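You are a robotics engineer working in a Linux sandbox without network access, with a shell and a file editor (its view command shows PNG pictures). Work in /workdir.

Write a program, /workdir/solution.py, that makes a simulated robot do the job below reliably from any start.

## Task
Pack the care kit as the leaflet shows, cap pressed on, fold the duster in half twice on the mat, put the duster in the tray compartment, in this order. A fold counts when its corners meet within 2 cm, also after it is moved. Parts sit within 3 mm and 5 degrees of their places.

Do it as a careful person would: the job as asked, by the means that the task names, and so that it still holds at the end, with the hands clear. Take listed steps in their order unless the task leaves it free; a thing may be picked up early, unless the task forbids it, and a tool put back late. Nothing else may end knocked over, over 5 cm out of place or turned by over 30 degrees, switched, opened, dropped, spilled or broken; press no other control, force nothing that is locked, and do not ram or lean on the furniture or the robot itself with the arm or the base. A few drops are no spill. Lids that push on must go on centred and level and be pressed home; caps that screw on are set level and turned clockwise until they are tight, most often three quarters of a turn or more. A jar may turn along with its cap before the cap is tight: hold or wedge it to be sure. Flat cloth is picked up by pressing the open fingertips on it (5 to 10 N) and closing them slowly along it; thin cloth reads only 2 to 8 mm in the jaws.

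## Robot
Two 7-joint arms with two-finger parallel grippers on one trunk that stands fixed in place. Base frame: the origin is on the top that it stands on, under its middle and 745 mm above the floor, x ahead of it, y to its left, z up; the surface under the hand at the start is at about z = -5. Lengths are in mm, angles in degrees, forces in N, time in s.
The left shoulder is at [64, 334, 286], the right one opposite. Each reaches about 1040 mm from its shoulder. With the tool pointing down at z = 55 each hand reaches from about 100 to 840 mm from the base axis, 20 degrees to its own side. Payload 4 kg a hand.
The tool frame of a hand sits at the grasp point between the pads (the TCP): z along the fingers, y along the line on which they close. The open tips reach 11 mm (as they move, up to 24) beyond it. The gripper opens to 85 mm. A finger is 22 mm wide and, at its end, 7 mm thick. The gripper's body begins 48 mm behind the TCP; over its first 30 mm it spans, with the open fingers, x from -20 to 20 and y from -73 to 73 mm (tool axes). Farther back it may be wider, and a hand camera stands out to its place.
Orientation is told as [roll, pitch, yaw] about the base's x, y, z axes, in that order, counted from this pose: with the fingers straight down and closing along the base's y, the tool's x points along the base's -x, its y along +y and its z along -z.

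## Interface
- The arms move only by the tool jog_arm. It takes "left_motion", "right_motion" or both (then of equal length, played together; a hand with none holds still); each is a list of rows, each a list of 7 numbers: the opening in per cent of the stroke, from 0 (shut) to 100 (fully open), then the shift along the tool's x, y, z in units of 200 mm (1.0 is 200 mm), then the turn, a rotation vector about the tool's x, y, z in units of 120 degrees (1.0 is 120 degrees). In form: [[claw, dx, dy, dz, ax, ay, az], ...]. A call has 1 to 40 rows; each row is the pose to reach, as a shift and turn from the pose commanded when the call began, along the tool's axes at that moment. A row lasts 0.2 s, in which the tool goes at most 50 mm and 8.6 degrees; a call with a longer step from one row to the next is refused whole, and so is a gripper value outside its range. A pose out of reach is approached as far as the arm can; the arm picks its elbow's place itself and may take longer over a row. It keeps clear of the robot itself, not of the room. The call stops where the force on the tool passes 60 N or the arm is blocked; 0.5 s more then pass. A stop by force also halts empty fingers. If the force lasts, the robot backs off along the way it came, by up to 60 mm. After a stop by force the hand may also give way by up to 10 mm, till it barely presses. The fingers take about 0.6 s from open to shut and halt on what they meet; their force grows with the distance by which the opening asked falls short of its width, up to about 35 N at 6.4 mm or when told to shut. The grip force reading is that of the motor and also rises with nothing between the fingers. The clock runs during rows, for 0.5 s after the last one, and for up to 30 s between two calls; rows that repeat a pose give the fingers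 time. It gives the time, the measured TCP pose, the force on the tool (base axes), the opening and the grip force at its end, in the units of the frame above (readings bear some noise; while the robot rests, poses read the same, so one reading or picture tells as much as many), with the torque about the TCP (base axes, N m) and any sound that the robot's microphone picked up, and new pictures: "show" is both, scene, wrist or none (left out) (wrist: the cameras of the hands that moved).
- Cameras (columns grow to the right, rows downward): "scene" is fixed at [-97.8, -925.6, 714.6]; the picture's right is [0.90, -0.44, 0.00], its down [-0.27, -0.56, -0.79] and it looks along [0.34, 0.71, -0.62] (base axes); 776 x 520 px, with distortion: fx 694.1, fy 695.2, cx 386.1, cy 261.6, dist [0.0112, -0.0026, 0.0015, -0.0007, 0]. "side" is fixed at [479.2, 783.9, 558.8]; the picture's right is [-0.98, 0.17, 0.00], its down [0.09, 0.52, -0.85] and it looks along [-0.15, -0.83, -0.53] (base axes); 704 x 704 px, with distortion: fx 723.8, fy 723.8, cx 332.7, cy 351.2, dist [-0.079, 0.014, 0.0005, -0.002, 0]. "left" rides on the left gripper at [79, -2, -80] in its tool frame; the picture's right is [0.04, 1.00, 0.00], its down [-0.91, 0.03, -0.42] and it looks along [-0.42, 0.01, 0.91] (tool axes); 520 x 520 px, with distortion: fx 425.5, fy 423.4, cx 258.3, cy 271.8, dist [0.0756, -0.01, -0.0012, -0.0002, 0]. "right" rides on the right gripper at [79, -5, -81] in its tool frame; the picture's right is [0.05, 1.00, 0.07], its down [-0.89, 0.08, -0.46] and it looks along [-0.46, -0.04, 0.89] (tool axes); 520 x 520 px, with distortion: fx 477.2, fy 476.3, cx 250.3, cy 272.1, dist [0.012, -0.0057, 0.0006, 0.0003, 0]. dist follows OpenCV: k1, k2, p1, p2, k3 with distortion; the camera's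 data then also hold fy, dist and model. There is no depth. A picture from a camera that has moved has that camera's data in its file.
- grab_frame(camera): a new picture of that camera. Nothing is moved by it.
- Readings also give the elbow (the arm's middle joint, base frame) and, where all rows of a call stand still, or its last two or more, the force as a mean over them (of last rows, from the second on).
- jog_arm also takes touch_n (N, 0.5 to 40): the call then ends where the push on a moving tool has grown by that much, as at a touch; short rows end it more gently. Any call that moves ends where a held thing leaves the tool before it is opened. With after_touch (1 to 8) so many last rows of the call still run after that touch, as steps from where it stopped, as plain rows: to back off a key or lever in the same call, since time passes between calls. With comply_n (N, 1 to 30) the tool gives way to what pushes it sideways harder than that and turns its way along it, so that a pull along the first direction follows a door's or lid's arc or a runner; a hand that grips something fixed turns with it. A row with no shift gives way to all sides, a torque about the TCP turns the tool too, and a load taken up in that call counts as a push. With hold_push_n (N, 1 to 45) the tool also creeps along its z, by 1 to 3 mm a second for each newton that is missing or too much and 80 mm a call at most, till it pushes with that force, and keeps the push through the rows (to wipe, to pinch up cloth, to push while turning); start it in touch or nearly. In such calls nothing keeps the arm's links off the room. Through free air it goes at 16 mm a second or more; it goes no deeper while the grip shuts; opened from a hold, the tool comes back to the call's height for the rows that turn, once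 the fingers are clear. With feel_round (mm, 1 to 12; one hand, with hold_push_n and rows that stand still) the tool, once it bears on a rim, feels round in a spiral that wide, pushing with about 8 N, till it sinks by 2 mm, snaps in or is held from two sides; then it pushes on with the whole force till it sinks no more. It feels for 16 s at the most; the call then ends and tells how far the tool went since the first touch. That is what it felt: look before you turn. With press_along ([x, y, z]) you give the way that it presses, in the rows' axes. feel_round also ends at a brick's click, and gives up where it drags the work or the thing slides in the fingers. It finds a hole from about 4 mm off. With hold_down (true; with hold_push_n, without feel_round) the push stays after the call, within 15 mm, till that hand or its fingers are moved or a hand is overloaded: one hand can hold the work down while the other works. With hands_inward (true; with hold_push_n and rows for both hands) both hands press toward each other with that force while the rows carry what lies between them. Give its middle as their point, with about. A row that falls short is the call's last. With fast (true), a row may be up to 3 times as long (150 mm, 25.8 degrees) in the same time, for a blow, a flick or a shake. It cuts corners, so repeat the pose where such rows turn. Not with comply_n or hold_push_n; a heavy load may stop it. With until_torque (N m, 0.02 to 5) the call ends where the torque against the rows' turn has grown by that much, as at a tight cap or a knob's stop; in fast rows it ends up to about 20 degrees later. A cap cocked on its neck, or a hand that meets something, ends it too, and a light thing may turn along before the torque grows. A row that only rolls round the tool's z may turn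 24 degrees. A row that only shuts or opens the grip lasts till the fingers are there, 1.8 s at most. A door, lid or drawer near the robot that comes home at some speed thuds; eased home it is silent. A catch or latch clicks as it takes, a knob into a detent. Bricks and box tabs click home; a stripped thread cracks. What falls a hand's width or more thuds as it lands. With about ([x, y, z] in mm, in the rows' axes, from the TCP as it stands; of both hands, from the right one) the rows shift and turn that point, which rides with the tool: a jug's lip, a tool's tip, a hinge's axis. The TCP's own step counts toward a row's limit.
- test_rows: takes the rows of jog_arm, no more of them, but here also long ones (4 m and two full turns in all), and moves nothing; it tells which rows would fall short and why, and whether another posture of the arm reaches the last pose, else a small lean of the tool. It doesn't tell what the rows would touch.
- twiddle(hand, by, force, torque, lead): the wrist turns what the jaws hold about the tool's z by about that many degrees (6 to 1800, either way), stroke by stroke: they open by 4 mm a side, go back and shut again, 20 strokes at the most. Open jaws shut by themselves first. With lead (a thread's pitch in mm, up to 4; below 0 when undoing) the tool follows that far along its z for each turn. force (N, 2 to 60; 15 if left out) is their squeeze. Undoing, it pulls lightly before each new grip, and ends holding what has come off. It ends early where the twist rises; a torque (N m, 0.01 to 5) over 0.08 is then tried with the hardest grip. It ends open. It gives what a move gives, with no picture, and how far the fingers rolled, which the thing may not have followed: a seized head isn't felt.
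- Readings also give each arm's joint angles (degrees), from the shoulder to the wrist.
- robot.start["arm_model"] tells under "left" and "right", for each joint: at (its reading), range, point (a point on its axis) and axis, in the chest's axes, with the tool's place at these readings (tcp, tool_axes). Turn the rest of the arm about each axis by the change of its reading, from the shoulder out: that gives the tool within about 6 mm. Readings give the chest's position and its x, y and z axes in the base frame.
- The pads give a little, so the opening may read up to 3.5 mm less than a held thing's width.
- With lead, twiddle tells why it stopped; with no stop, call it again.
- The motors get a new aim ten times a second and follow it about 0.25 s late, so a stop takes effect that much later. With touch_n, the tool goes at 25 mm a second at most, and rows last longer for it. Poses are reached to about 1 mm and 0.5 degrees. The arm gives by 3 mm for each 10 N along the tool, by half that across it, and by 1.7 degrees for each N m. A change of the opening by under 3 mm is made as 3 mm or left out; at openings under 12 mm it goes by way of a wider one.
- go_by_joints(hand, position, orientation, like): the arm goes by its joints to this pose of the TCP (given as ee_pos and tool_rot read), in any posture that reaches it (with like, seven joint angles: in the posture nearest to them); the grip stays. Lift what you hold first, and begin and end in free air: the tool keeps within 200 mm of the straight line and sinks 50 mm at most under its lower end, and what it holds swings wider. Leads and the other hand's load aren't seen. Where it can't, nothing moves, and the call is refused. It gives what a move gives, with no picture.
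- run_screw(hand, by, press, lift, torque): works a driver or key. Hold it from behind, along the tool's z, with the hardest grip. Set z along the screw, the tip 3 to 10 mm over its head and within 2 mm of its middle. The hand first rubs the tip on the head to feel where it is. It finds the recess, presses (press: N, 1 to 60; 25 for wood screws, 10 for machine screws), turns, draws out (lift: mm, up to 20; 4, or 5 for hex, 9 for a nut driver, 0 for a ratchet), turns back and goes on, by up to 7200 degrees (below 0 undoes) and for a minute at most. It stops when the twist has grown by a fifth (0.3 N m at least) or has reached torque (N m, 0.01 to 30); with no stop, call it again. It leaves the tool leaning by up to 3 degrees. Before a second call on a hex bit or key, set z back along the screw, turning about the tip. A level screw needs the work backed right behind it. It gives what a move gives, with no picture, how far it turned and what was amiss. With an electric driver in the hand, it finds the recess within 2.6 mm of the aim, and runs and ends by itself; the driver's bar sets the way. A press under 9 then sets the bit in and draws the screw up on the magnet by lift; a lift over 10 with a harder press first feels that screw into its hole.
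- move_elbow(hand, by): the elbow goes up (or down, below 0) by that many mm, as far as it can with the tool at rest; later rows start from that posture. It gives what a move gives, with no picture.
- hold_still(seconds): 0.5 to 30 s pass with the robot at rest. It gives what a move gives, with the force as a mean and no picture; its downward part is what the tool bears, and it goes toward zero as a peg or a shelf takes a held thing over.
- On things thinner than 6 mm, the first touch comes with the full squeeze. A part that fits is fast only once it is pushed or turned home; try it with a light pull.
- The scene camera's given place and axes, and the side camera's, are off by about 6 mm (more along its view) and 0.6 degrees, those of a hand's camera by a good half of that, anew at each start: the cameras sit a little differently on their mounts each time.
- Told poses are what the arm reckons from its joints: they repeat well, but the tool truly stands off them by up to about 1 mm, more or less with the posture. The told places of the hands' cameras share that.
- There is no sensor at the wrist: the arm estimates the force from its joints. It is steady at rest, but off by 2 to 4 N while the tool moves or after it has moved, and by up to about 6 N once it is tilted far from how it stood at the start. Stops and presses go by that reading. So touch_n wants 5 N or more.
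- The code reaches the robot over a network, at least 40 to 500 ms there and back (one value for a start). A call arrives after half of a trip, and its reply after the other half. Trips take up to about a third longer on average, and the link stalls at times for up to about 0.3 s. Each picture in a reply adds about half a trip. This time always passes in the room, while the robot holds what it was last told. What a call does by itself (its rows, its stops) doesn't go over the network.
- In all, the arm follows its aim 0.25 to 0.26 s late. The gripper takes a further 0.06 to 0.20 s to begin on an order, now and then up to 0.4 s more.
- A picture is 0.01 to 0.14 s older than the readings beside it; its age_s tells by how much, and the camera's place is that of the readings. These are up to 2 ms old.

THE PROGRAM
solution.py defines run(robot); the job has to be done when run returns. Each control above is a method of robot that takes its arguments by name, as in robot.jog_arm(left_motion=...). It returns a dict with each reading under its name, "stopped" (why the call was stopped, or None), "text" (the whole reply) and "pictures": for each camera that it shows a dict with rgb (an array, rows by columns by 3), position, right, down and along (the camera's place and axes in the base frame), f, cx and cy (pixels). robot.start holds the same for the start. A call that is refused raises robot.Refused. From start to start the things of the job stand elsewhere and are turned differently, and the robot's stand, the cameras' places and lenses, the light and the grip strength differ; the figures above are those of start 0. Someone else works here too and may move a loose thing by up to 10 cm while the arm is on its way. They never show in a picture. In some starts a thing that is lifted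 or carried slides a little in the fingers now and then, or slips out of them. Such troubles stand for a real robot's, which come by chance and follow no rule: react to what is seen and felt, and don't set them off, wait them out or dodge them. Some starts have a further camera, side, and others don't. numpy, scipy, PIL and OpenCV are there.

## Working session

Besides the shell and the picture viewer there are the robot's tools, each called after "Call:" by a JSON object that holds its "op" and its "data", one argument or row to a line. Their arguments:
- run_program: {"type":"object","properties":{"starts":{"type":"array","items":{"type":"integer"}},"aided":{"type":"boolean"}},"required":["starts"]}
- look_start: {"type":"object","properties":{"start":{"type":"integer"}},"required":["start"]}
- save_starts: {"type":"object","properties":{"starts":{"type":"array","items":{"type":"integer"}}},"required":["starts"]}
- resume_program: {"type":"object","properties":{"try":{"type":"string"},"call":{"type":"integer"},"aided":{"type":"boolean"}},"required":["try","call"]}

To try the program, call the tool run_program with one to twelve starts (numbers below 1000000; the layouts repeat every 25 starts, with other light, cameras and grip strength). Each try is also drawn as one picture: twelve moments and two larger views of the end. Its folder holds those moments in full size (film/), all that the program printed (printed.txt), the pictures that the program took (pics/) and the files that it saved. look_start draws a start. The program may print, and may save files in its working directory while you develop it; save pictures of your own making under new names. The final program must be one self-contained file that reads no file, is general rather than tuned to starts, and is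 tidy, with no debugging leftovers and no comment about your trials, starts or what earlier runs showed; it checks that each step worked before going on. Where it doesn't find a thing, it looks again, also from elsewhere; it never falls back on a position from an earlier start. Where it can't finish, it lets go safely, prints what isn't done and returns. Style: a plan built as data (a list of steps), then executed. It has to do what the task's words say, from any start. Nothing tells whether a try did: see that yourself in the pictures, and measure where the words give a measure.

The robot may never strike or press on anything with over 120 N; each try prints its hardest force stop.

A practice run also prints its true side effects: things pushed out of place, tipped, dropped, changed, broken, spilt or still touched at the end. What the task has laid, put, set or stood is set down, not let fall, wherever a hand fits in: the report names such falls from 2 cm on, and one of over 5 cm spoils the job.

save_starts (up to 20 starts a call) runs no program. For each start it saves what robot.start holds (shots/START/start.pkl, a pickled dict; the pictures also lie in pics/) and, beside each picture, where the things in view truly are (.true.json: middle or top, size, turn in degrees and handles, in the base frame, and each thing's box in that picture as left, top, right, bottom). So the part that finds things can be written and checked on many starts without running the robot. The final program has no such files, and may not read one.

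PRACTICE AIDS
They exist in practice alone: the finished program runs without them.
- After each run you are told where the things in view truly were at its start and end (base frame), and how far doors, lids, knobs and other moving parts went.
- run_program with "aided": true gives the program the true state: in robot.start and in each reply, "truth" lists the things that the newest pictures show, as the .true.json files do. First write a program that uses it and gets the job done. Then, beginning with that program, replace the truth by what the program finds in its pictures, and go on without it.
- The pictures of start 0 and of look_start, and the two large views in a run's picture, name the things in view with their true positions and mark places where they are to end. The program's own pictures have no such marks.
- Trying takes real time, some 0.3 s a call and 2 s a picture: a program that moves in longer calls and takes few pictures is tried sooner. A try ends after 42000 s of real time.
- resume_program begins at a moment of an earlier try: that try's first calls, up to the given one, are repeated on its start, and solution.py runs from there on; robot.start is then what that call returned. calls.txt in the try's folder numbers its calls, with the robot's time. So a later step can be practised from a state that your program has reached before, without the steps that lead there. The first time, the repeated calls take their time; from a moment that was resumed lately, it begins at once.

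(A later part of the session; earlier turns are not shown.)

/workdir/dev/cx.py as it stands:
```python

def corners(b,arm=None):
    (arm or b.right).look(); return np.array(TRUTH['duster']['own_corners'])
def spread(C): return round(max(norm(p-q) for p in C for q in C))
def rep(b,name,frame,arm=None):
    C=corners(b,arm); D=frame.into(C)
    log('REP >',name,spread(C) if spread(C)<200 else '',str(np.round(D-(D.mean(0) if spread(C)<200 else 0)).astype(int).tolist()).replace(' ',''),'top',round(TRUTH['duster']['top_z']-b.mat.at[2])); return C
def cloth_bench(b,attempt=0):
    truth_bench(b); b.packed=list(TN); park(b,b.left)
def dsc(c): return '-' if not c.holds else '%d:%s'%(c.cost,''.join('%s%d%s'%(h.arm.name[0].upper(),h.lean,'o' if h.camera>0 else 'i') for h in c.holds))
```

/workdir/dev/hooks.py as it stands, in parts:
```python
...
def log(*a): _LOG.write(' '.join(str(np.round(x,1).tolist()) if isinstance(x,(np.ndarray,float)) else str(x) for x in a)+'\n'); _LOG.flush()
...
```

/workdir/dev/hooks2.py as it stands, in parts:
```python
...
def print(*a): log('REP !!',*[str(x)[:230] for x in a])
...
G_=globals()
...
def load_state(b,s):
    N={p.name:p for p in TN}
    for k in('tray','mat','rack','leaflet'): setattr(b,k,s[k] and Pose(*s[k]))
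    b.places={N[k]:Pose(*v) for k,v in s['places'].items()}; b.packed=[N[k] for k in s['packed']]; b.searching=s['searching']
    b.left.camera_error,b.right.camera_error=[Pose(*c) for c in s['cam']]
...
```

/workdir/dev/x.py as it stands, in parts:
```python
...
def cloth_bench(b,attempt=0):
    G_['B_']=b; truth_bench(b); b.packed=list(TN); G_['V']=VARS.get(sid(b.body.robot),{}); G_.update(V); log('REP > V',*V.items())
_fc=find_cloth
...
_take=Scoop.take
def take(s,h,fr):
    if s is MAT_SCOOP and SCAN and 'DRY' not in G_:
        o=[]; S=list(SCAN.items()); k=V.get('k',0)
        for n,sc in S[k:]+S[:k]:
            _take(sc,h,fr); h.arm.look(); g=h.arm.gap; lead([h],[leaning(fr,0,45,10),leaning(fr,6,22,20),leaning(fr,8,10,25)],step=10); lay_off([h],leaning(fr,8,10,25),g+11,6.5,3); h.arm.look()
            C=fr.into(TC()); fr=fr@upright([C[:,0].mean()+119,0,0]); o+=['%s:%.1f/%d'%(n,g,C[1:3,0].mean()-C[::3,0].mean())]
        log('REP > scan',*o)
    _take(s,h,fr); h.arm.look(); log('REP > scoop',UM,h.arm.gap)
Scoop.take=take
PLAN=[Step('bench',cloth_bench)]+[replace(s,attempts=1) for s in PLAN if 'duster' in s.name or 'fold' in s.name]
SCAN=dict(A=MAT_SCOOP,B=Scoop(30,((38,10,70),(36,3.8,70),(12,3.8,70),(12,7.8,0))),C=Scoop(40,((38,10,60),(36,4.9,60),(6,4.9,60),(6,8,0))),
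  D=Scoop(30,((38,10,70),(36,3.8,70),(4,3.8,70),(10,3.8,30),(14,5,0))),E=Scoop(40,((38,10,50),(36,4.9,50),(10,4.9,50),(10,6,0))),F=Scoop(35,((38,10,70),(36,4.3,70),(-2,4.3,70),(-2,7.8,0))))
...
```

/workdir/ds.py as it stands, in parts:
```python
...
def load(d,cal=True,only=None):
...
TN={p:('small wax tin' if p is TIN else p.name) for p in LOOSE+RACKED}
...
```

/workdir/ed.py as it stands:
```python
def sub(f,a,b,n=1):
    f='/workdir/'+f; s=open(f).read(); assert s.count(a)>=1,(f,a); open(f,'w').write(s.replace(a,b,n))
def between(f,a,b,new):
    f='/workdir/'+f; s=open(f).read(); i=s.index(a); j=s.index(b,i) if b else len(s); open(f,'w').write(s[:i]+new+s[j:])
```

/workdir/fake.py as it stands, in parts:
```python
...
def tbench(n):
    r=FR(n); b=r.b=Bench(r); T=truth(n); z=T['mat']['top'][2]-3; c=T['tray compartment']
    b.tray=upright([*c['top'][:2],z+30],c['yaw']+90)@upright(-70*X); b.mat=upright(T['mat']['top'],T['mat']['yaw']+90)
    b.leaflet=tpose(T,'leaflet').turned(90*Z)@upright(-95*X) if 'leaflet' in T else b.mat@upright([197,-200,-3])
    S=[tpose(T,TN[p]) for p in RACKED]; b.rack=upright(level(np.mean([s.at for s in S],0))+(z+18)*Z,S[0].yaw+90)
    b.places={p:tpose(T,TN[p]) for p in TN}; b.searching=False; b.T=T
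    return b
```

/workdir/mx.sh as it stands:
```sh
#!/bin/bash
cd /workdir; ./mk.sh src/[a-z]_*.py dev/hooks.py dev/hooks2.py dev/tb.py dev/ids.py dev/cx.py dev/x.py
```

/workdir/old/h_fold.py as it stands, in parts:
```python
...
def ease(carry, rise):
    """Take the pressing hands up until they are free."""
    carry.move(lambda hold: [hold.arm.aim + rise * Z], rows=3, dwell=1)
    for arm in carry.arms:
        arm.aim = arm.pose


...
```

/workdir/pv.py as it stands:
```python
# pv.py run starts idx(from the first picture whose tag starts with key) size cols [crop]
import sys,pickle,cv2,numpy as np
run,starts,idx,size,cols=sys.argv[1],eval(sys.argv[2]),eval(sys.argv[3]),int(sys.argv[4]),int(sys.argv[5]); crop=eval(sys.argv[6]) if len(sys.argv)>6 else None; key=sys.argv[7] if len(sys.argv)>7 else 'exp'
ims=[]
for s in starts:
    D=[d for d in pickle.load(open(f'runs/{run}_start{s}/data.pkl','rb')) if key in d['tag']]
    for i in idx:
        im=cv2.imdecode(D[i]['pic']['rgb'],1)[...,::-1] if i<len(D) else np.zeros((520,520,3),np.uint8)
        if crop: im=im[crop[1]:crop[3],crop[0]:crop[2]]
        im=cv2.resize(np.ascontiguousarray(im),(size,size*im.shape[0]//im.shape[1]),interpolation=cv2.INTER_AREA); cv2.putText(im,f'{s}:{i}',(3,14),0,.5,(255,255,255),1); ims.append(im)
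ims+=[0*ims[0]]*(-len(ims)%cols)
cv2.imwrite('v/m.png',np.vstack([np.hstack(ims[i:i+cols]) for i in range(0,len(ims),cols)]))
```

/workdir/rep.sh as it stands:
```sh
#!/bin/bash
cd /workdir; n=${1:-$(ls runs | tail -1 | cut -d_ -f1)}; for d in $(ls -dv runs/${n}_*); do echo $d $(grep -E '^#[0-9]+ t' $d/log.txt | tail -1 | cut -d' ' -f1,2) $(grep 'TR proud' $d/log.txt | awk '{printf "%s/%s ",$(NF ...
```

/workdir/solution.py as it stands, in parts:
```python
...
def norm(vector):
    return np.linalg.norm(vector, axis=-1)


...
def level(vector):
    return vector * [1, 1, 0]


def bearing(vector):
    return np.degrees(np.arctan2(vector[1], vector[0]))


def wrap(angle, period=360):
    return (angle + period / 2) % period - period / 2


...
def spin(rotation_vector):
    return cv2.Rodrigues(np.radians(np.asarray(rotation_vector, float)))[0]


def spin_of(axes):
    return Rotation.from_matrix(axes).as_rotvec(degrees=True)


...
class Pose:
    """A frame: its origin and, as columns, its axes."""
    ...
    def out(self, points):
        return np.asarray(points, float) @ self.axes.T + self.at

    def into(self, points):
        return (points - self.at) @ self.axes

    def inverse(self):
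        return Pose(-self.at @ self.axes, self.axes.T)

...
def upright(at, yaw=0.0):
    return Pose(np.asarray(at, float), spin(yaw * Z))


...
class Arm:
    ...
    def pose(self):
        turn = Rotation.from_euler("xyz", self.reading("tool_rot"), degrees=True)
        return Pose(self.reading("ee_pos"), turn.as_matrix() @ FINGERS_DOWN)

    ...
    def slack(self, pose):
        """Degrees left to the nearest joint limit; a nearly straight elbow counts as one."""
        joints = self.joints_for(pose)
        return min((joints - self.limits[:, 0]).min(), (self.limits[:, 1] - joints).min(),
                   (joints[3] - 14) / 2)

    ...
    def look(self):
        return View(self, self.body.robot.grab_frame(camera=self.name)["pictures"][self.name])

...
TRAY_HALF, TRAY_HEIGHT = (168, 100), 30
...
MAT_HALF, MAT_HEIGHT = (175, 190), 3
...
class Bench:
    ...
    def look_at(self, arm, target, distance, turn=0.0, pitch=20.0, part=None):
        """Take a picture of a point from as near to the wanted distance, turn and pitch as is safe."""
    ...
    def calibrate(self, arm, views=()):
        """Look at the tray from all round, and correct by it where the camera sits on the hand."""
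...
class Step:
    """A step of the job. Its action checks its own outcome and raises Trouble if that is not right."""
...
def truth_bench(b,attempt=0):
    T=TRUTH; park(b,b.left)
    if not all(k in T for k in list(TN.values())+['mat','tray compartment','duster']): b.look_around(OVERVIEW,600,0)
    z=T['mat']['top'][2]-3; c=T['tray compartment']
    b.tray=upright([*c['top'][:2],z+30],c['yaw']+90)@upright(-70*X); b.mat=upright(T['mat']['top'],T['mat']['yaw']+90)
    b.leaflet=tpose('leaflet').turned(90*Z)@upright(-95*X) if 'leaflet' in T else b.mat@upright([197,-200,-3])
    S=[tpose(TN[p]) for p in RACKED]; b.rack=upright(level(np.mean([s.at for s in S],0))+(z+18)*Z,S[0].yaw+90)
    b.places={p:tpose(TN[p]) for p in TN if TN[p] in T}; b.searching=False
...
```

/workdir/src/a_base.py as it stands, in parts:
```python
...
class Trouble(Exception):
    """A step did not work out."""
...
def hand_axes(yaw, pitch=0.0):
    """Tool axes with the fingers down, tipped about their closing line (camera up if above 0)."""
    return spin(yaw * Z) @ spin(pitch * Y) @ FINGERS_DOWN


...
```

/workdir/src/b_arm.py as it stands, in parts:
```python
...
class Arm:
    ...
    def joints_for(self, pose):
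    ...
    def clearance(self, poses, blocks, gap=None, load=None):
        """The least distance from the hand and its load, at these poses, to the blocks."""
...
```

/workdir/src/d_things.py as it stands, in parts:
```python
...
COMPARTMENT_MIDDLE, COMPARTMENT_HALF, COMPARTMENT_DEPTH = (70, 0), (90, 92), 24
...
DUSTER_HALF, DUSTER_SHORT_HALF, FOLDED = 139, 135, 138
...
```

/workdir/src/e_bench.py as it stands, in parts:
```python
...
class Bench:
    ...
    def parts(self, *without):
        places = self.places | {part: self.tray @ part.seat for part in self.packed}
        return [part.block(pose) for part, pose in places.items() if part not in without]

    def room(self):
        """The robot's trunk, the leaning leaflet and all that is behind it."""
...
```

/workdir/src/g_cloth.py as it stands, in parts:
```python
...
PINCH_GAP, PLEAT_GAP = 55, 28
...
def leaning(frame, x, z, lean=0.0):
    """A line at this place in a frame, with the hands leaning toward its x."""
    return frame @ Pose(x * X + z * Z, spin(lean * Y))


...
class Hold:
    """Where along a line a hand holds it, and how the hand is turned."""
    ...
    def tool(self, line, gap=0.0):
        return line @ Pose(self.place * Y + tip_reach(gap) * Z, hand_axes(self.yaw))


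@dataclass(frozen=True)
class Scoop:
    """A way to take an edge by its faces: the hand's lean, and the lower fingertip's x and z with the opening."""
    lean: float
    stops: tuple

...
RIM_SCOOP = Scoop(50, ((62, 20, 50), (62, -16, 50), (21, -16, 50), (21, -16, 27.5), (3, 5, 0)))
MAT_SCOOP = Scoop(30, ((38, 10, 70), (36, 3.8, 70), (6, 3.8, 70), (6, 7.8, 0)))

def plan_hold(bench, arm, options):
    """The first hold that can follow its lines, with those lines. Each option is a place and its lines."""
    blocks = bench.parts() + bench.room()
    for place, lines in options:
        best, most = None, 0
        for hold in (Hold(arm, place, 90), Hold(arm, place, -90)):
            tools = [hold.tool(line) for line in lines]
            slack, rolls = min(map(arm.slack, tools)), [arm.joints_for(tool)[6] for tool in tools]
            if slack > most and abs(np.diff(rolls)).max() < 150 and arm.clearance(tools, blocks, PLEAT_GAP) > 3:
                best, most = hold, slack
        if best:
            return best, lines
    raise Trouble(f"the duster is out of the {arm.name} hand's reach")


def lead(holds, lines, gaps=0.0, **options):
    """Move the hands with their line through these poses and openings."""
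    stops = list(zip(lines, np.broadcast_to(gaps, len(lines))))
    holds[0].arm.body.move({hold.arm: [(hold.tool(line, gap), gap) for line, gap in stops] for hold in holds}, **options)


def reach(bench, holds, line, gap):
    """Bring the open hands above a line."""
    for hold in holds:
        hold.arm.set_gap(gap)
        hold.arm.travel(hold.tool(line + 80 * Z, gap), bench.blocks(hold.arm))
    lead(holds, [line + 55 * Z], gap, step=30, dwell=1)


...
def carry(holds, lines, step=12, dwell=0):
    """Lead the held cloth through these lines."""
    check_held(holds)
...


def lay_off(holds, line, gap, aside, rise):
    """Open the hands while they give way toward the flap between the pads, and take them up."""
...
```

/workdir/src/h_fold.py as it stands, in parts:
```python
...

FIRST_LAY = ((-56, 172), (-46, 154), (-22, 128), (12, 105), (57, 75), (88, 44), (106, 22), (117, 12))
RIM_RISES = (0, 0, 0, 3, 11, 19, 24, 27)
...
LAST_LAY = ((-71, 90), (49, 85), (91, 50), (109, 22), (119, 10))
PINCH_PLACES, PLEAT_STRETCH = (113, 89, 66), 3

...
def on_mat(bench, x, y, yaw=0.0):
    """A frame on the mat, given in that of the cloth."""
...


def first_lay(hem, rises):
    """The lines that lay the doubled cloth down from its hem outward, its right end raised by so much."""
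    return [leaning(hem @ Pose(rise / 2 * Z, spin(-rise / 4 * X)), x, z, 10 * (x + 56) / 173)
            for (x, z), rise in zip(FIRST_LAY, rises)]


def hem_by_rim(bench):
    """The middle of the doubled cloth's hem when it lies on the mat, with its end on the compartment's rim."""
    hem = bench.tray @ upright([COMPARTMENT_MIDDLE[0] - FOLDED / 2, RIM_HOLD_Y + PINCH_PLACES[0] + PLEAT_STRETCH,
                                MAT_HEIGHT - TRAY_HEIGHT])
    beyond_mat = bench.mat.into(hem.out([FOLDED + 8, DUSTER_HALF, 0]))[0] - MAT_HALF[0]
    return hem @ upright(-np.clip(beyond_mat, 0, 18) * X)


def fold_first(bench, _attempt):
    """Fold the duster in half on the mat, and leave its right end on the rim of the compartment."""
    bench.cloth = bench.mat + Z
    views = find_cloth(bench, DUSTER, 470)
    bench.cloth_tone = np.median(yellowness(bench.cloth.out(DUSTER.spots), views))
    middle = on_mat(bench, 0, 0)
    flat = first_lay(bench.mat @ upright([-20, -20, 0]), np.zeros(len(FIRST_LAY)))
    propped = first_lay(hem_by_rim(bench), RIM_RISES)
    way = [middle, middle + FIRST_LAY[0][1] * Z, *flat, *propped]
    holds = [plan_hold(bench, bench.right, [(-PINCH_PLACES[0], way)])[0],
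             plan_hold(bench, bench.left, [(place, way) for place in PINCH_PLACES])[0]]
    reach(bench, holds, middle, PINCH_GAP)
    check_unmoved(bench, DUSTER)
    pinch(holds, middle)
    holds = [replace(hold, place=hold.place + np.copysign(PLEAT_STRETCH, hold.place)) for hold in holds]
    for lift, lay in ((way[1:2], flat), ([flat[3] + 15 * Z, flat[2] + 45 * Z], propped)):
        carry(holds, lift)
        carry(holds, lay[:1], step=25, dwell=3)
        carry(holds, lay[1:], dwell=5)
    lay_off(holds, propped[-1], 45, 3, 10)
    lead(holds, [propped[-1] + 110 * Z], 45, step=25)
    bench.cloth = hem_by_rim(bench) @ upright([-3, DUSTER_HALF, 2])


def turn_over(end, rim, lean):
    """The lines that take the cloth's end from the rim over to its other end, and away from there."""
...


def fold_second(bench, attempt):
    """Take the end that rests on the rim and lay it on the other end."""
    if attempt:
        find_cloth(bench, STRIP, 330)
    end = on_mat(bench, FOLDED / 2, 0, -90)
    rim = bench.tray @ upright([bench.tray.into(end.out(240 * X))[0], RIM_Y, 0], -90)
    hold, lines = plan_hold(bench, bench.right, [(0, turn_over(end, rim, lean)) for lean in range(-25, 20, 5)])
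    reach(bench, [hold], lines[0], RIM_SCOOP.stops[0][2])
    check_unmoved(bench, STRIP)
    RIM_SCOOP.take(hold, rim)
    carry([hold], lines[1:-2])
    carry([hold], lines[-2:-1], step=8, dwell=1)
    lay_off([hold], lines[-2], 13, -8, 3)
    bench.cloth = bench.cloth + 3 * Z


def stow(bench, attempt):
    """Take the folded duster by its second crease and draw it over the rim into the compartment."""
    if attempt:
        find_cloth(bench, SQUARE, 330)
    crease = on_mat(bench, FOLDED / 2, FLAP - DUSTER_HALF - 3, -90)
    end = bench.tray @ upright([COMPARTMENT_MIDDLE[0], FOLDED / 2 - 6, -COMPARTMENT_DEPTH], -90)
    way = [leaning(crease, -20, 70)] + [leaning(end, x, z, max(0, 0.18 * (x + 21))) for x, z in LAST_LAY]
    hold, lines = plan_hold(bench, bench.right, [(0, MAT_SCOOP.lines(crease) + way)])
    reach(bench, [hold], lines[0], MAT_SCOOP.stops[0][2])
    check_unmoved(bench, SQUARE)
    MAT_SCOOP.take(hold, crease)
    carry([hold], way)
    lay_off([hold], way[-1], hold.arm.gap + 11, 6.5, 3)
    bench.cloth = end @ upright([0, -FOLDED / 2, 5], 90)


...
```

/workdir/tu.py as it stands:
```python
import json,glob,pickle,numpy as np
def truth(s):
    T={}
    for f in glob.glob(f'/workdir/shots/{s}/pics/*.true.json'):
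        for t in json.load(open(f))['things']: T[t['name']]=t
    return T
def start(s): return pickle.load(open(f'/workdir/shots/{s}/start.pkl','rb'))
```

```bash
cd /workdir && ./rep.sh
```

```text
runs/049_start0 #136 t257.6
> V
> uster  [[-142,135],[-143,-136],[135,-137],[137,134]] d [16,12] s0.69 c1.00 f0.00
> pinch um0.46/63 (-113, 2.0) (113, 2.0)
>  once  [[-4,0],[0,-270],[1,-271],[-3,-1]] d [2,-3] s0.54 c1.00 f0.00
> scoop um0.83/104 2.4
> twice 7 [[-2,1],[5,2],[3,-1],[-2,0]] d [-2,-1] s0.53 c1.00 f0.00
> scan A:4.0/18 B:2.8/27 C:4.8/29 D:4.8/30 E:2.8/30 F:3.6/34
> scoop um0.73/66 5.2
> twice 37 [[2,2],[-1,-31],[-2,-35],[1,1]] d [1,18] s0.44 c1.00 f0.24
!! check the duster in the compartment: the corners of the duster do not meet
!! Not done: check the duster in the compartment
runs/049_start3 #49 t153.6
> V ('k', 1)
> uster  [[-137,128],[-138,-142],[139,-144],[141,127]] d [-1,26] s0.34 c1.00 f0.00
> pinch um0.05/69 (-113, 2.0) (89, 2.0)
>  once  [[-3,-8],[-4,-265],[-2,-264],[1,-9]] d [2,-2] s0.41 c1.00 f0.00
> scoop um0.80/104 0.0
!! fold the duster in half again: the right hand does not hold the duster
!! Not done: fold the duster in half again; check the second fold; put the duster in the compartment; check the duster in the compartment
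runs/049_start5 #125 t272.2
> V ('k', 5)
> uster  [[-137,136],[-139,-135],[139,-136],[141,136]] d [-14,22] s0.54 c1.00 f0.00
> pinch um0.54/58 (-113, 1.9) (113, 1.9)
>  once  [[0,1],[-2,-267],[3,-270],[0,-1]] d [-1,-2] s0.57 c1.00 f0.00
> scoop um0.73/104 1.9
> twice 13 [[-3,-10],[-1,-1],[6,-3],[-2,-12]] d [3,11] s0.65 c1.00 f0.00
> scan F:4.1/5 A:4.1/9 B:1.9/16 C:2.4/14 D:3.6/16 E:1.2/19
> scoop um0.57/66 0.0
!! put the duster in the compartment: the right hand does not hold the duster
!! Not done: put the duster in the compartment; check the duster in the compartment
runs/049_start6 #127 t249.3
> V ('k', 3)
> uster  [[-142,135],[-146,-135],[131,-140],[136,131]] d [-14,-8] s0.45 c1.00 f0.00
> pinch um0.72/58 (-113, 2.0) (113, 2.0)
>  once  [[-4,-3],[-6,-268],[33,-276],[-5,-20]] d [6,5] s0.58 c1.00 f0.00
> scoop um0.77/104 4.8
> twice 44 [[-3,-4],[-5,-4],[32,-4],[-3,-24]] d [-1,3] s0.44 c1.00 f0.00
> scan D:3.7/13 E:2.7/11 F:3.1/10 A:2.7/12 B:1.4/14 C:0.0/14
> scoop um0.37/66 25.8
!! put the duster in the compartment: the right arm was stopped: stopped in row 3 (right hand): the held thing left the tool; the commanded pose is now the measured o
!! Not done: put the duster in the compartment; check the duster in the compartment
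runs/049_start12 #127 t258.9
> V ('k', 4)
> uster  [[-140,133],[-138,-136],[139,-137],[138,135]] d [-11,-34] s0.60 c1.00 f0.00
> pinch um0.51/68 (-113, 2.0) (113, 2.0)
>  once  [[0,-2],[0,-270],[2,-271],[1,-3]] d [-1,-2] s0.63 c1.00 f0.00
> scoop um0.73/104 2.3
> twice 5 [[-2,-2],[1,-2],[2,-4],[-1,-2]] d [2,0] s0.67 c1.00 f0.00
> scan E:2.9/14 F:3.2/16 A:3.2/21 B:2.3/27 C:2.3/26 D:0.0/27
> scoop um0.73/66 0.0
!! put the duster in the compartment: the right hand does not hold the duster
!! Not done: put the duster in the compartment; check the duster in the compartment
runs/049_start18 #14 t37.6
> V ('k', 2)
> uster  [[-138,132],[-138,-138],[140,-137],[139,134]] d [13,-13] s0.61 c1.00 f0.00
!! fold the duster in half: go_by_joints was refused: it found no way there; nothing moved
!! Not done: fold the duster in half; check the first fold; fold the duster in half again; check the second fold; put the duster in the compartment; check the duster 
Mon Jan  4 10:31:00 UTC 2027
```

```bash
cd /workdir && tail -7 runs/049_start18/log.txt | cut -c1-200; python3 pv.py 049 '(3,6,5)' '(0,1,2,3,4,5)' 260 6 None find_cloth
```

```text
#12 t32.7 jog r  [254.3, 240.1, 363.4] [0.0, 9.8, -78.7] F [0.1, -0.3, -1.2] gap 55.1 0.1 q [67, 36, -3, 47, -3, 89, 32] 
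#13 t35.6 go_ r  [324.1, 84.2, 95.8] [-0.2, 0.0, -81.2] F [-0.8, -0.1, 0.5] gap 55.1 0.0 q [57, 38, 0, 94, 0, 48, 41] 
#14 t37.6 jog l  [111.3, 470.6, 450.9] [0.1, 0.0, -110.0] F [1.0, -1.0, 0.0] gap 55.1 0.0 q [-67, -22, 2, 96, 1, 105, -1] 
REFUSED go_by_joints was refused: it found no way there; nothing moved
REP !! fold the duster in half: go_by_joints was refused: it found no way there; nothing moved
REP !! Not done: fold the duster in half; check the first fold; fold the duster in half again; check the second fold; put the duster in the compartment; check the duster in the compartment
REP END
```

View /workdir/v/m.png

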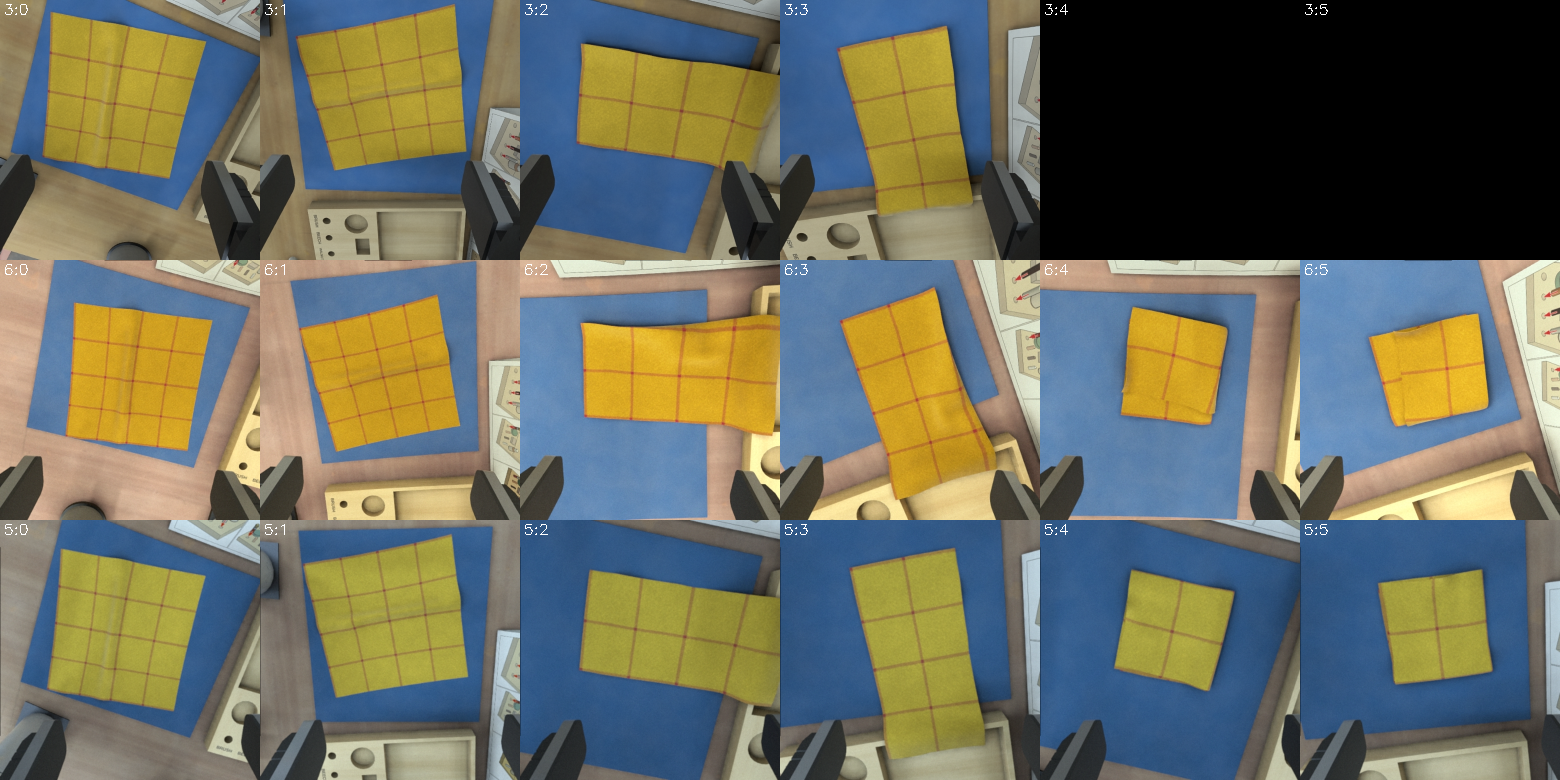

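```bash
cd /workdir && cat > t.py <<'E'
from ed import *
f='src/h_fold.py'
between(f,"FIRST_LAY = ","RIM_Y,","""TOUCH_DOWN = ((-56, 172), (-46, 154), (-22, 128), (12, 105))
FIRST_LAY = ((57, 75), (88, 44), (106, 22), (117, 12))
""")
between(f,"def first_lay(","def hem_by_rim",'''def first_lay(hem, drag, rise):
    """The lines that lay the doubled cloth down, with its hem dragged so far and its right end raised so high."""
    return [leaning(hem, x - drag, z) for x, z in TOUCH_DOWN] + [
        leaning(hem @ Pose(share * rise / 2 * Z, spin(-share * rise / 4 * X)), x, z, 10 * share)
        for (x, z), share in zip(FIRST_LAY, (0.4, 0.7, 0.9, 1))]


''')
between(f,"    flat = first_lay(","    reach(bench, holds",'''    flat = first_lay(bench.mat @ upright([0, -30, 0]), 0, 0)
    propped = first_lay(hem_by_rim(bench), 45, TRAY_HEIGHT - MAT_HEIGHT)
    way = [middle, middle + TOUCH_DOWN[0][1] * Z, *flat, *propped]
    holds = [plan_hold(bench, bench.right, [(-PINCH_PLACES[0], way)])[0],
             plan_hold(bench, bench.left, [(place, way) for place in PINCH_PLACES], yaws=[-90])[0]]
''')
f='src/g_cloth.py'
sub(f,"def plan_hold(bench, arm, options):","def plan_hold(bench, arm, options, yaws=(90, -90)):")
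sub(f,"(Hold(arm, place, 90), Hold(arm, place, -90))","(Hold(arm, place, yaw) for yaw in yaws)")
f='dev/x.py'
between(f,"    if s is MAT_SCOOP and SCAN","    _take(s,h,fr); h.arm.look()","")
between(f,"SCAN=dict",None,"VARS={}\n")
sub(f,"truth_bench(b); b.packed=list(TN);","truth_bench(b); T=b.tray\n    if 'DRY' not in G_: b.calibrate(b.right); b.mat=b.mat+(b.tray.at[2]-T.at[2])*Z; log('REP > tray',T.into(b.tray.at))\n    b.packed=list(TN);")
E
python3 t.py; cat > t18.py <<'E'
exec(open('fake.py').read())
o=[]
for n in range(25):
    b=tbench(n); b.packed=list(TN); fl=first_lay(b.mat@upright([0,-30,0]),0,0)+first_lay(hem_by_rim(b),45,27)
    C=np.array(b.T['duster']['own_corners']); du=upright(level(C.mean(0))+b.mat.at[2]*Z,b.mat.yaw+wrap(bearing(C[3]-C[0])-b.mat.yaw,90)); fl=[du,du+172*Z]+fl
    try: h=plan_hold(b,b.left,[(p,fl) for p in PINCH_PLACES],[-90])[0]; r=plan_hold(b,b.right,[(-113,fl)])[0]; o+=['%d:%d/%d/%d'%(n,h.place,min(b.left.slack(h.tool(l)) for l in fl[1:]),r.yaw)]
    except Trouble as e: o+=[(n,e)]
print(*o)
E
python3 t18.py; grep -B1 'grip 12.9' runs/048_start6/log.txt | cut -c1-60; grep -B1 'grip 8.8' runs/048_start1/log.txt | cut -c1-60
cat > rs.sh <<'E'
#!/bin/bash
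# rs.sh try step file : resume build
cd /workdir; ./mk.sh src/[a-z]_*.py dev/hooks.py dev/hooks2.py dev/cx.py $3
python3 - <<F
import pickle
S=pickle.load(open('runs/$1/states.pkl','rb')); k=[k for k in S if '$2' in k][-1]
open('solution.py','a').write("ST=pickle.loads(bytes.fromhex(%r))\nPLAN=[Step('load',lambda b,a:load_state(b,ST))]+PLAN\n"%pickle.dumps(S[k]).hex()); print(k,S[k]['n'])
F
E
chmod +x rs.sh; cat > dev/r1.py <<'E'
I_=lambda a:str(np.round(a).astype(int).tolist()).replace(' ','')
def exp(b,a):
    arm=b.right; arm.aim_gap=0; end=b.tray@upright([70,63,-24],-90)
    hold=min((Hold(arm,0,y) for y in (90,-90)),key=lambda h:norm(spin_of(h.tool(end).axes.T@arm.pose.axes)))
    l=arm.pose@hold.tool(upright(0*Z)).inverse(); crease=upright(level(l.at)+b.mat.at[2]*Z,bearing(l.axes[:,0]))@upright(-6*X)
    for k in range(REG):
        g=arm.gap; log('REP > gap',g)
        if g<5: break
        Scoop(30,((6+g*.43,7.8-g/4,g),(12+4*k,3.8,g+12),(10+4*k,5,0))).take(hold,crease); arm.look()
    log('REP > gap',arm.gap)
    way=[leaning(crease,-20,70)]+[leaning(end,x,z,max(0,0.18*(x+21))) for x,z in LAST_LAY]
    carry([hold],way); lay_off([hold],way[-1],arm.gap+11,6.5,3); b.look_at(arm,end.out(70*X),300,0,10); rep(b,'final',end)
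PLAN=[Step('exp',exp,(),1)]; REG=2
E
./rs.sh 048_start6 stow dev/r1.py
```

```text
0:113/19/90 1:113/20/90 2:113/16/90 3:113/11/90 4:113/13/90 5:113/8/90 6:113/26/90 7:113/11/90 8:113/12/90 9:113/10/90 10:113/16/-90 11:113/18/90 (12, Trouble("the duster is out of the left hand's reach")) 13:113/12/-90 14:113/25/90 15:113/13/90 16:113/26/90 17:113/13/90 18:89/6/-90 19:113/14/90 20:113/11/90 (21, Trouble("the duster is out of the left hand's reach")) 22:113/11/90 23:113/7/-90 24:113/16/-90
#56 PIC right stow
REP > grip 12.9
#56 PIC right stow
REP > grip 8.8
stow 49
```

Call:
{"op": "resume_program", "data": {
  "try": "048_start6",
  "call": 56,
  "aided": true
}}

```text
start 6: the program ran to its end; ended at 158 s after 17 calls; force stops 0; side effects: none; picture: runs/050_start6/film.png
truly, at the start (base frame, mm): small wax tin middle [123.0, -623.0, 7.0], turned -41.0 degrees; cork block middle [447.0, -633.0, 10.0], turned -60.0 degrees; oil bottle middle [256.0, -679.0, 35.0], turned -60.0 degrees; wax brush middle [383.0, -582.0, 42.0], turned -92.0 degrees; beech wax stick middle [233.0, -578.0, 27.0], turned -92.0 degrees; walnut wax stick middle [333.0, -581.0, 27.0], turned -92.0 degrees; white wax stick middle [283.0, -579.0, 27.0], turned -92.0 degrees; bottle cap middle [562.0, -585.0, 2.0], turned 167.0 degrees; duster middle [356.0, -42.0, -2.0], its own corners [[204.0, 78.0, -3.0], [231.0, -191.0, -3.0], [507.0, -164.0, -3.0], [481.0, 106.0, -3.0]], 99% lying open; mat top [375.0, -32.0, -4.0], turned -92.0 degrees; tray compartment top [432.0, -381.0, -1.0], turned -93.0 degrees; leaflet middle [662.0, -246.0, 126.0], turned -92.0 degrees; wooden tray middle [362.0, -378.0, 8.0], turned -93.0 degrees
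truly, at the end (base frame, mm): small wax tin middle [123.0, -623.0, 7.0], turned -41.0 degrees; cork block middle [447.0, -633.0, 10.0], turned -60.0 degrees; oil bottle middle [256.0, -679.0, 35.0], turned -60.0 degrees; wax brush middle [383.0, -582.0, 42.0], turned -92.0 degrees; beech wax stick middle [233.0, -578.0, 27.0], turned -92.0 degrees; walnut wax stick middle [333.0, -581.0, 27.0], turned -92.0 degrees; white wax stick middle [283.0, -579.0, 27.0], turned -92.0 degrees; bottle cap middle [562.0, -585.0, 2.0], turned 167.0 degrees; duster middle [429.0, -386.0, 2.0], its own corners [[368.0, -311.0, 1.0], [370.0, -314.0, 2.0], [361.0, -340.0, 2.0], [368.0, -311.0, 0.0]], 27% lying open; mat top [375.0, -32.0, -4.0], turned -92.0 degrees; tray compartment top [432.0, -381.0, -1.0], turned -93.0 degrees; wooden tray middle [362.0, -378.0, 8.0], turned -93.0 degrees; leaflet middle [662.0, -246.0, 126.0], turned -92.0 degrees
```

```bash
cd /workdir && ./rep.sh; cat > t18.py <<'E'
exec(open('fake.py').read())
o=[]
for n in range(25):
    b=tbench(n); b.packed=list(TN); fl=first_lay(b.mat@upright([0,-30,0]),0,0)+first_lay(hem_by_rim(b),45,27)
    C=np.array(b.T['duster']['own_corners']); du=upright(level(C.mean(0))+b.mat.at[2]*Z,b.mat.yaw+wrap(bearing(C[3]-C[0])-b.mat.yaw,90)); fl=[du,du+172*Z]+fl; s=''
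    for a,P in((b.left,PINCH_PLACES),(b.right,[-113])):
        for y in(90,-90):
            try: h=plan_hold(b,a,[(p,fl) for p in P],[y])[0]; s+='/%d'%(175-max(abs(a.joints_for(h.tool(l))[6]) for l in fl))
            except Trouble as e: s+='/-'
    o+=[str(n)+s]
print(*o)
E
python3 t18.py; sed -i 's/REG=2/REG=0/' dev/r1.py; ./rs.sh 048_start6 stow dev/r1.py
```

```text
runs/050_start6 #15 t157.8
> gap 12.9
> gap 12.9
> gap 2.4
> final 30 [[-8,1,0],[-5,3,1],[21,-5,1],[-8,1,-1]] top 24
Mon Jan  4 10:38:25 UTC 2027
0/96/30/40/110 1/88/54/28/119 2/85/58/28/120 3/92/30/34/113 4/93/33/33/114 5/86/42/31/117 6/109/27/51/96 7/92/33/35/113 8/88/44/31/118 9/91/29/33/112 10/83/59/23/123 11/96/32/39/110 12/132/-/90/51 13/87/46/23/121 14/111/25/49/97 15/94/34/32/114 16/109/26/51/100 17/91/35/32/114 18/86/47/14/122 19/88/47/32/117 20/91/29/34/113 21/129/-/88/56 22/95/17/34/111 23/82/41/19/121 24/88/49/25/119
stow 49
```

Call:
{"op": "resume_program", "data": {
  "try": "048_start6",
  "call": 56,
  "aided": true
}}

```text
start 6: the program ran to its end; ended at 149 s after 9 calls; force stops 0; side effects: none; picture: runs/051_start6/film.png
truly, at the start (base frame, mm): small wax tin middle [123.0, -623.0, 7.0], turned -41.0 degrees; cork block middle [447.0, -633.0, 10.0], turned -60.0 degrees; oil bottle middle [256.0, -679.0, 35.0], turned -60.0 degrees; wax brush middle [383.0, -582.0, 42.0], turned -92.0 degrees; beech wax stick middle [233.0, -578.0, 27.0], turned -92.0 degrees; walnut wax stick middle [333.0, -581.0, 27.0], turned -92.0 degrees; white wax stick middle [283.0, -579.0, 27.0], turned -92.0 degrees; bottle cap middle [562.0, -585.0, 2.0], turned 167.0 degrees; duster middle [356.0, -42.0, -2.0], its own corners [[204.0, 78.0, -3.0], [231.0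, -191.0, -3.0], [507.0, -164.0, -3.0], [481.0, 106.0, -3.0]], 99% lying open; mat top [375.0, -32.0, -4.0], turned -92.0 degrees; tray compartment top [432.0, -381.0, -1.0], turned -93.0 degrees; leaflet middle [662.0, -246.0, 126.0], turned -92.0 degrees; wooden tray middle [362.0, -378.0, 8.0], turned -93.0 degrees
truly, at the end (base frame, mm): small wax tin middle [123.0, -623.0, 7.0], turned -41.0 degrees; cork block middle [447.0, -633.0, 10.0], turned -60.0 degrees; oil bottle middle [256.0, -679.0, 35.0], turned -60.0 degrees; wax brush middle [383.0, -582.0, 42.0], turned -92.0 degrees; beech wax stick middle [233.0, -578.0, 27.0], turned -92.0 degrees; walnut wax stick middle [333.0, -581.0, 27.0], turned -92.0 degrees; white wax stick middle [283.0, -579.0, 27.0], turned -92.0 degrees; bottle cap middle [562.0, -585.0, 2.0], turned 167.0 degrees; duster middle [429.0, -386.0, 2.0], its own corners [[371.0, -311.0, 1.0], [372.0, -313.0, 2.0], [368.0, -323.0, 3.0], [370.0, -315.0, 0.0]], 28% lying open; mat top [375.0, -32.0, -4.0], turned -92.0 degrees; tray compartment top [433.0, -384.0, -1.0], turned -94.0 degrees; wooden tray middle [363.0, -379.0, 8.0], turned -94.0 degrees; leaflet middle [662.0, -246.0, 126.0], turned -92.0 degrees
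```

```bash
cd /workdir && ./rep.sh
```

```text
runs/051_start6 #7 t148.5
> gap 12.9
> final 13 [[-5,1,0],[-3,2,0],[8,-2,2],[0,0,-2]] top 19
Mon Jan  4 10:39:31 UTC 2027
```

```bash
cd /workdir && cat > t.py <<'E'
from ed import *
f='src/g_cloth.py'
between(f,"def plan_hold(","def lead(",'''def plan_holds(bench, options):
    """The first holds that can follow their lines, and those lines. An option gives each arm's place, and lines."""
    blocks = bench.parts() + bench.room()
    for (places, lines), yaw in product(options, (90, -90)):
        holds = [Hold(arm, place, yaw) for arm, place in places.items()]
        if all(hold.can_follow(lines, blocks) for hold in holds):
            return holds, lines
    raise Trouble("the duster is out of reach")


''')
sub(f,"hand_axes(self.yaw))\n","""hand_axes(self.yaw))

    def can_follow(self, lines, blocks):
        tools = [self.tool(line) for line in lines]
        rolls = [self.arm.joints_for(tool)[6] for tool in tools]
        return (min(map(self.arm.slack, tools)) > 0 and abs(np.diff(rolls)).max() < 150
                and self.arm.clearance(tools, blocks, PLEAT_GAP) > 3)
""")
f='src/h_fold.py'
between(f,"    holds = [plan_hold(","    reach(bench, holds",'''    holds, _ = plan_holds(bench, [({bench.right: -PINCH_PLACES[0], bench.left: place}, way) for place in PINCH_PLACES])
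''')
sub(f,"hold, lines = plan_hold(bench, bench.right, [(0, turn_over(end, rim, lean)) for","(hold,), lines = plan_holds(bench, [({bench.right: 0}, turn_over(end, rim, lean)) for")
sub(f,"hold, lines = plan_hold(bench, bench.right, [(0, MAT_SCOOP.lines(crease) + way)])","(hold,), lines = plan_holds(bench, [({bench.right: 0}, MAT_SCOOP.lines(crease) + way)])")
sub(f,"end = on_mat(bench, FOLDED / 2, 0, -90)","end = on_mat(bench, FOLDED / 2 - 2, OVERLAP, -90)")
sub(f,"end.out(240 * X)","end.out([240, 2, 0])")
sub(f,"FLAP - DUSTER_HALF - 3, -90)","-KK, -90)")
sub(f,"FOLDED / 2 - 6, -COMPARTMENT_DEPTH","FOLDED / 2 - 2, -COMPARTMENT_DEPTH")
sub(f,"max(0, 0.18 * (x + 21))","max(0, x / 8)")
sub(f,"hold.arm.gap + 11, 6.5, 3)","hold.arm.gap + 10, 5, 3)")
sub(f,"PINCH_PLACES, PLEAT_STRETCH =","OVERLAP, KK = 4, 120\nPINCH_PLACES, PLEAT_STRETCH =")
sub('dev/x.py',"VARS={}","VARS={k:dict(KK=114) for k in(0,18,12,8)}")
E
python3 t.py; ./mx.sh; python3 dry.py '(3,18,21)' 2>/dev/null
```

```text
3 slack 0.1 [] 
18 slack 0.0 ['REP !! put the duster in the compartment: the duster is out of reach', 'REP !! Not done: put the duster in the compartment; check the duster in the compartment'] 
21 slack 11.8 [] 
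```

```bash
cd /workdir && cat > t18.py <<'E'
exec(open('fake.py').read())
o=[]
for n in range(25):
    b=tbench(n); b.packed=list(TN); b.cloth=hem_by_rim(b)@upright([-3,139,2]); a=b.right
    crease=on_mat(b,69,-120,-90); end=b.tray@upright([70,67,-24],-90); way=MAT_SCOOP.lines(crease)+[leaning(crease,-20,70)]+[leaning(end,x,z,max(0,x/8)) for x,z in LAST_LAY]
    e=on_mat(b,67,4,-90); rim=b.tray@upright([b.tray.into(e.out(240*X))[0],96,0],-90); s=''
    for W in (way,turn_over(e,rim,0)):
      for y in(90,-90):
        T=[Hold(a,0,y).tool(l) for l in W]; s+=' %d/%d/%d'%(min(map(a.slack,T)),a.clearance(T,b.parts(),28),a.clearance(T,b.room(),28))
    if n in(0,2,6,12,18,23): print(n,s)
E
python3 t18.py
```

```text
0  0/34/50 33/66/61 2/42/50 25/67/50
2  -1/34/50 26/66/49 13/42/50 13/67/58
6  10/34/50 23/66/59 8/42/50 25/67/50
12  -2/34/50 31/66/68 0/42/50 24/67/50
18  -2/34/50 13/66/56 6/37/50 6/57/49
23  -2/34/50 19/66/57 17/42/50 17/67/50
```

```bash
cd /workdir && cat > t18.py <<'E'
exec(open('fake.py').read())
for n in range(25):
    b=tbench(n); b.packed=list(TN); b.cloth=hem_by_rim(b)@upright([-3,139,2]); a=b.right
    crease=on_mat(b,69,-120,-90); end=b.tray@upright([70,67,-24],-90); way=MAT_SCOOP.lines(crease)+[leaning(crease,-20,70)]+[leaning(end,x,z,max(0,x/8)) for x,z in LAST_LAY]
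    e=on_mat(b,67,4,-90); rim=b.tray@upright([b.tray.into(e.out(240*X))[0],96,0],-90); s=''
    for W in (way,RIM_SCOOP.lines(rim)+turn_over(e,rim,0)[1:]):
        J=np.array([a.joints_for(Hold(a,0,-90).tool(l))[4:] for l in [W[0]+80*Z]+W])
        if abs(np.diff(J[:,0])).max()>90 or abs(J[:,1]).min()<14: print(n,str(J[:8].round().astype(int).tolist()).replace(' ',''))
E
python3 t18.py
```

```text
2 [[-72,53,55],[-82,50,72],[-87,50,78],[88,-49,-103],[88,-49,-101],[88,-49,-103],[-88,44,66],[-64,34,27]]
10 [[-76,52,60],[-87,50,78],[88,-50,-94],[82,-49,-96],[82,-50,-94],[82,-49,-96],[85,-44,-107],[-70,31,32]]
13 [[-71,54,60],[-82,51,78],[-87,50,85],[87,-50,-95],[87,-50,-94],[87,-50,-96],[90,-45,-107],[-70,33,36]]
18 [[-58,24,7],[-89,21,40],[89,-21,-138],[-86,20,33],[83,-21,-132],[0,54,-60],[0,49,-52],[-9,34,-30]]
18 [[-83,50,69],[82,-50,-88],[76,-51,-79],[70,-52,-82],[70,-52,-79],[70,-52,-82],[72,-45,-94],[-85,27,43]]
23 [[-73,53,62],[-84,50,80],[-88,50,87],[85,-50,-93],[85,-50,-91],[85,-50,-94],[88,-45,-104],[-72,32,38]]
```

```bash
cd /workdir && cat > t.py <<'E'
from ed import *
f='src/g_cloth.py'
between(f,"    def can_follow(","\n\n@dataclass(frozen=True)\nclass Scoop",'''    def ease(self, lines, blocks):
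        """The degrees left to the joints' limits along these lines; not above zero if they can't be followed."""
        tools = [self.tool(line) for line in lines]
        turns = [self.arm.joints_for(tool)[4::2].sum() for tool in tools]
        if abs(np.diff(turns)).max() > 150 or self.arm.clearance(tools, blocks, PLEAT_GAP) < 3:
            return 0
        return min(map(self.arm.slack, tools))
''')
between(f,"    for (places, lines), yaw in","    raise Trouble(\"the duster is out of reach",'''    for places, lines in options:
        teams = [[Hold(arm, place, yaw) for arm, place in places.items()] for yaw in (90, -90)]
        eases = [min(hold.ease(lines, blocks) for hold in holds) for holds in teams]
        if max(eases) > 0:
            return teams[np.argmax(eases)], lines
''')
E
python3 t.py; ./mx.sh; python3 dry.py '(18,21)' 2>/dev/null
```

```text
18 slack 0.0 [] 
21 slack 11.8 [] 
```

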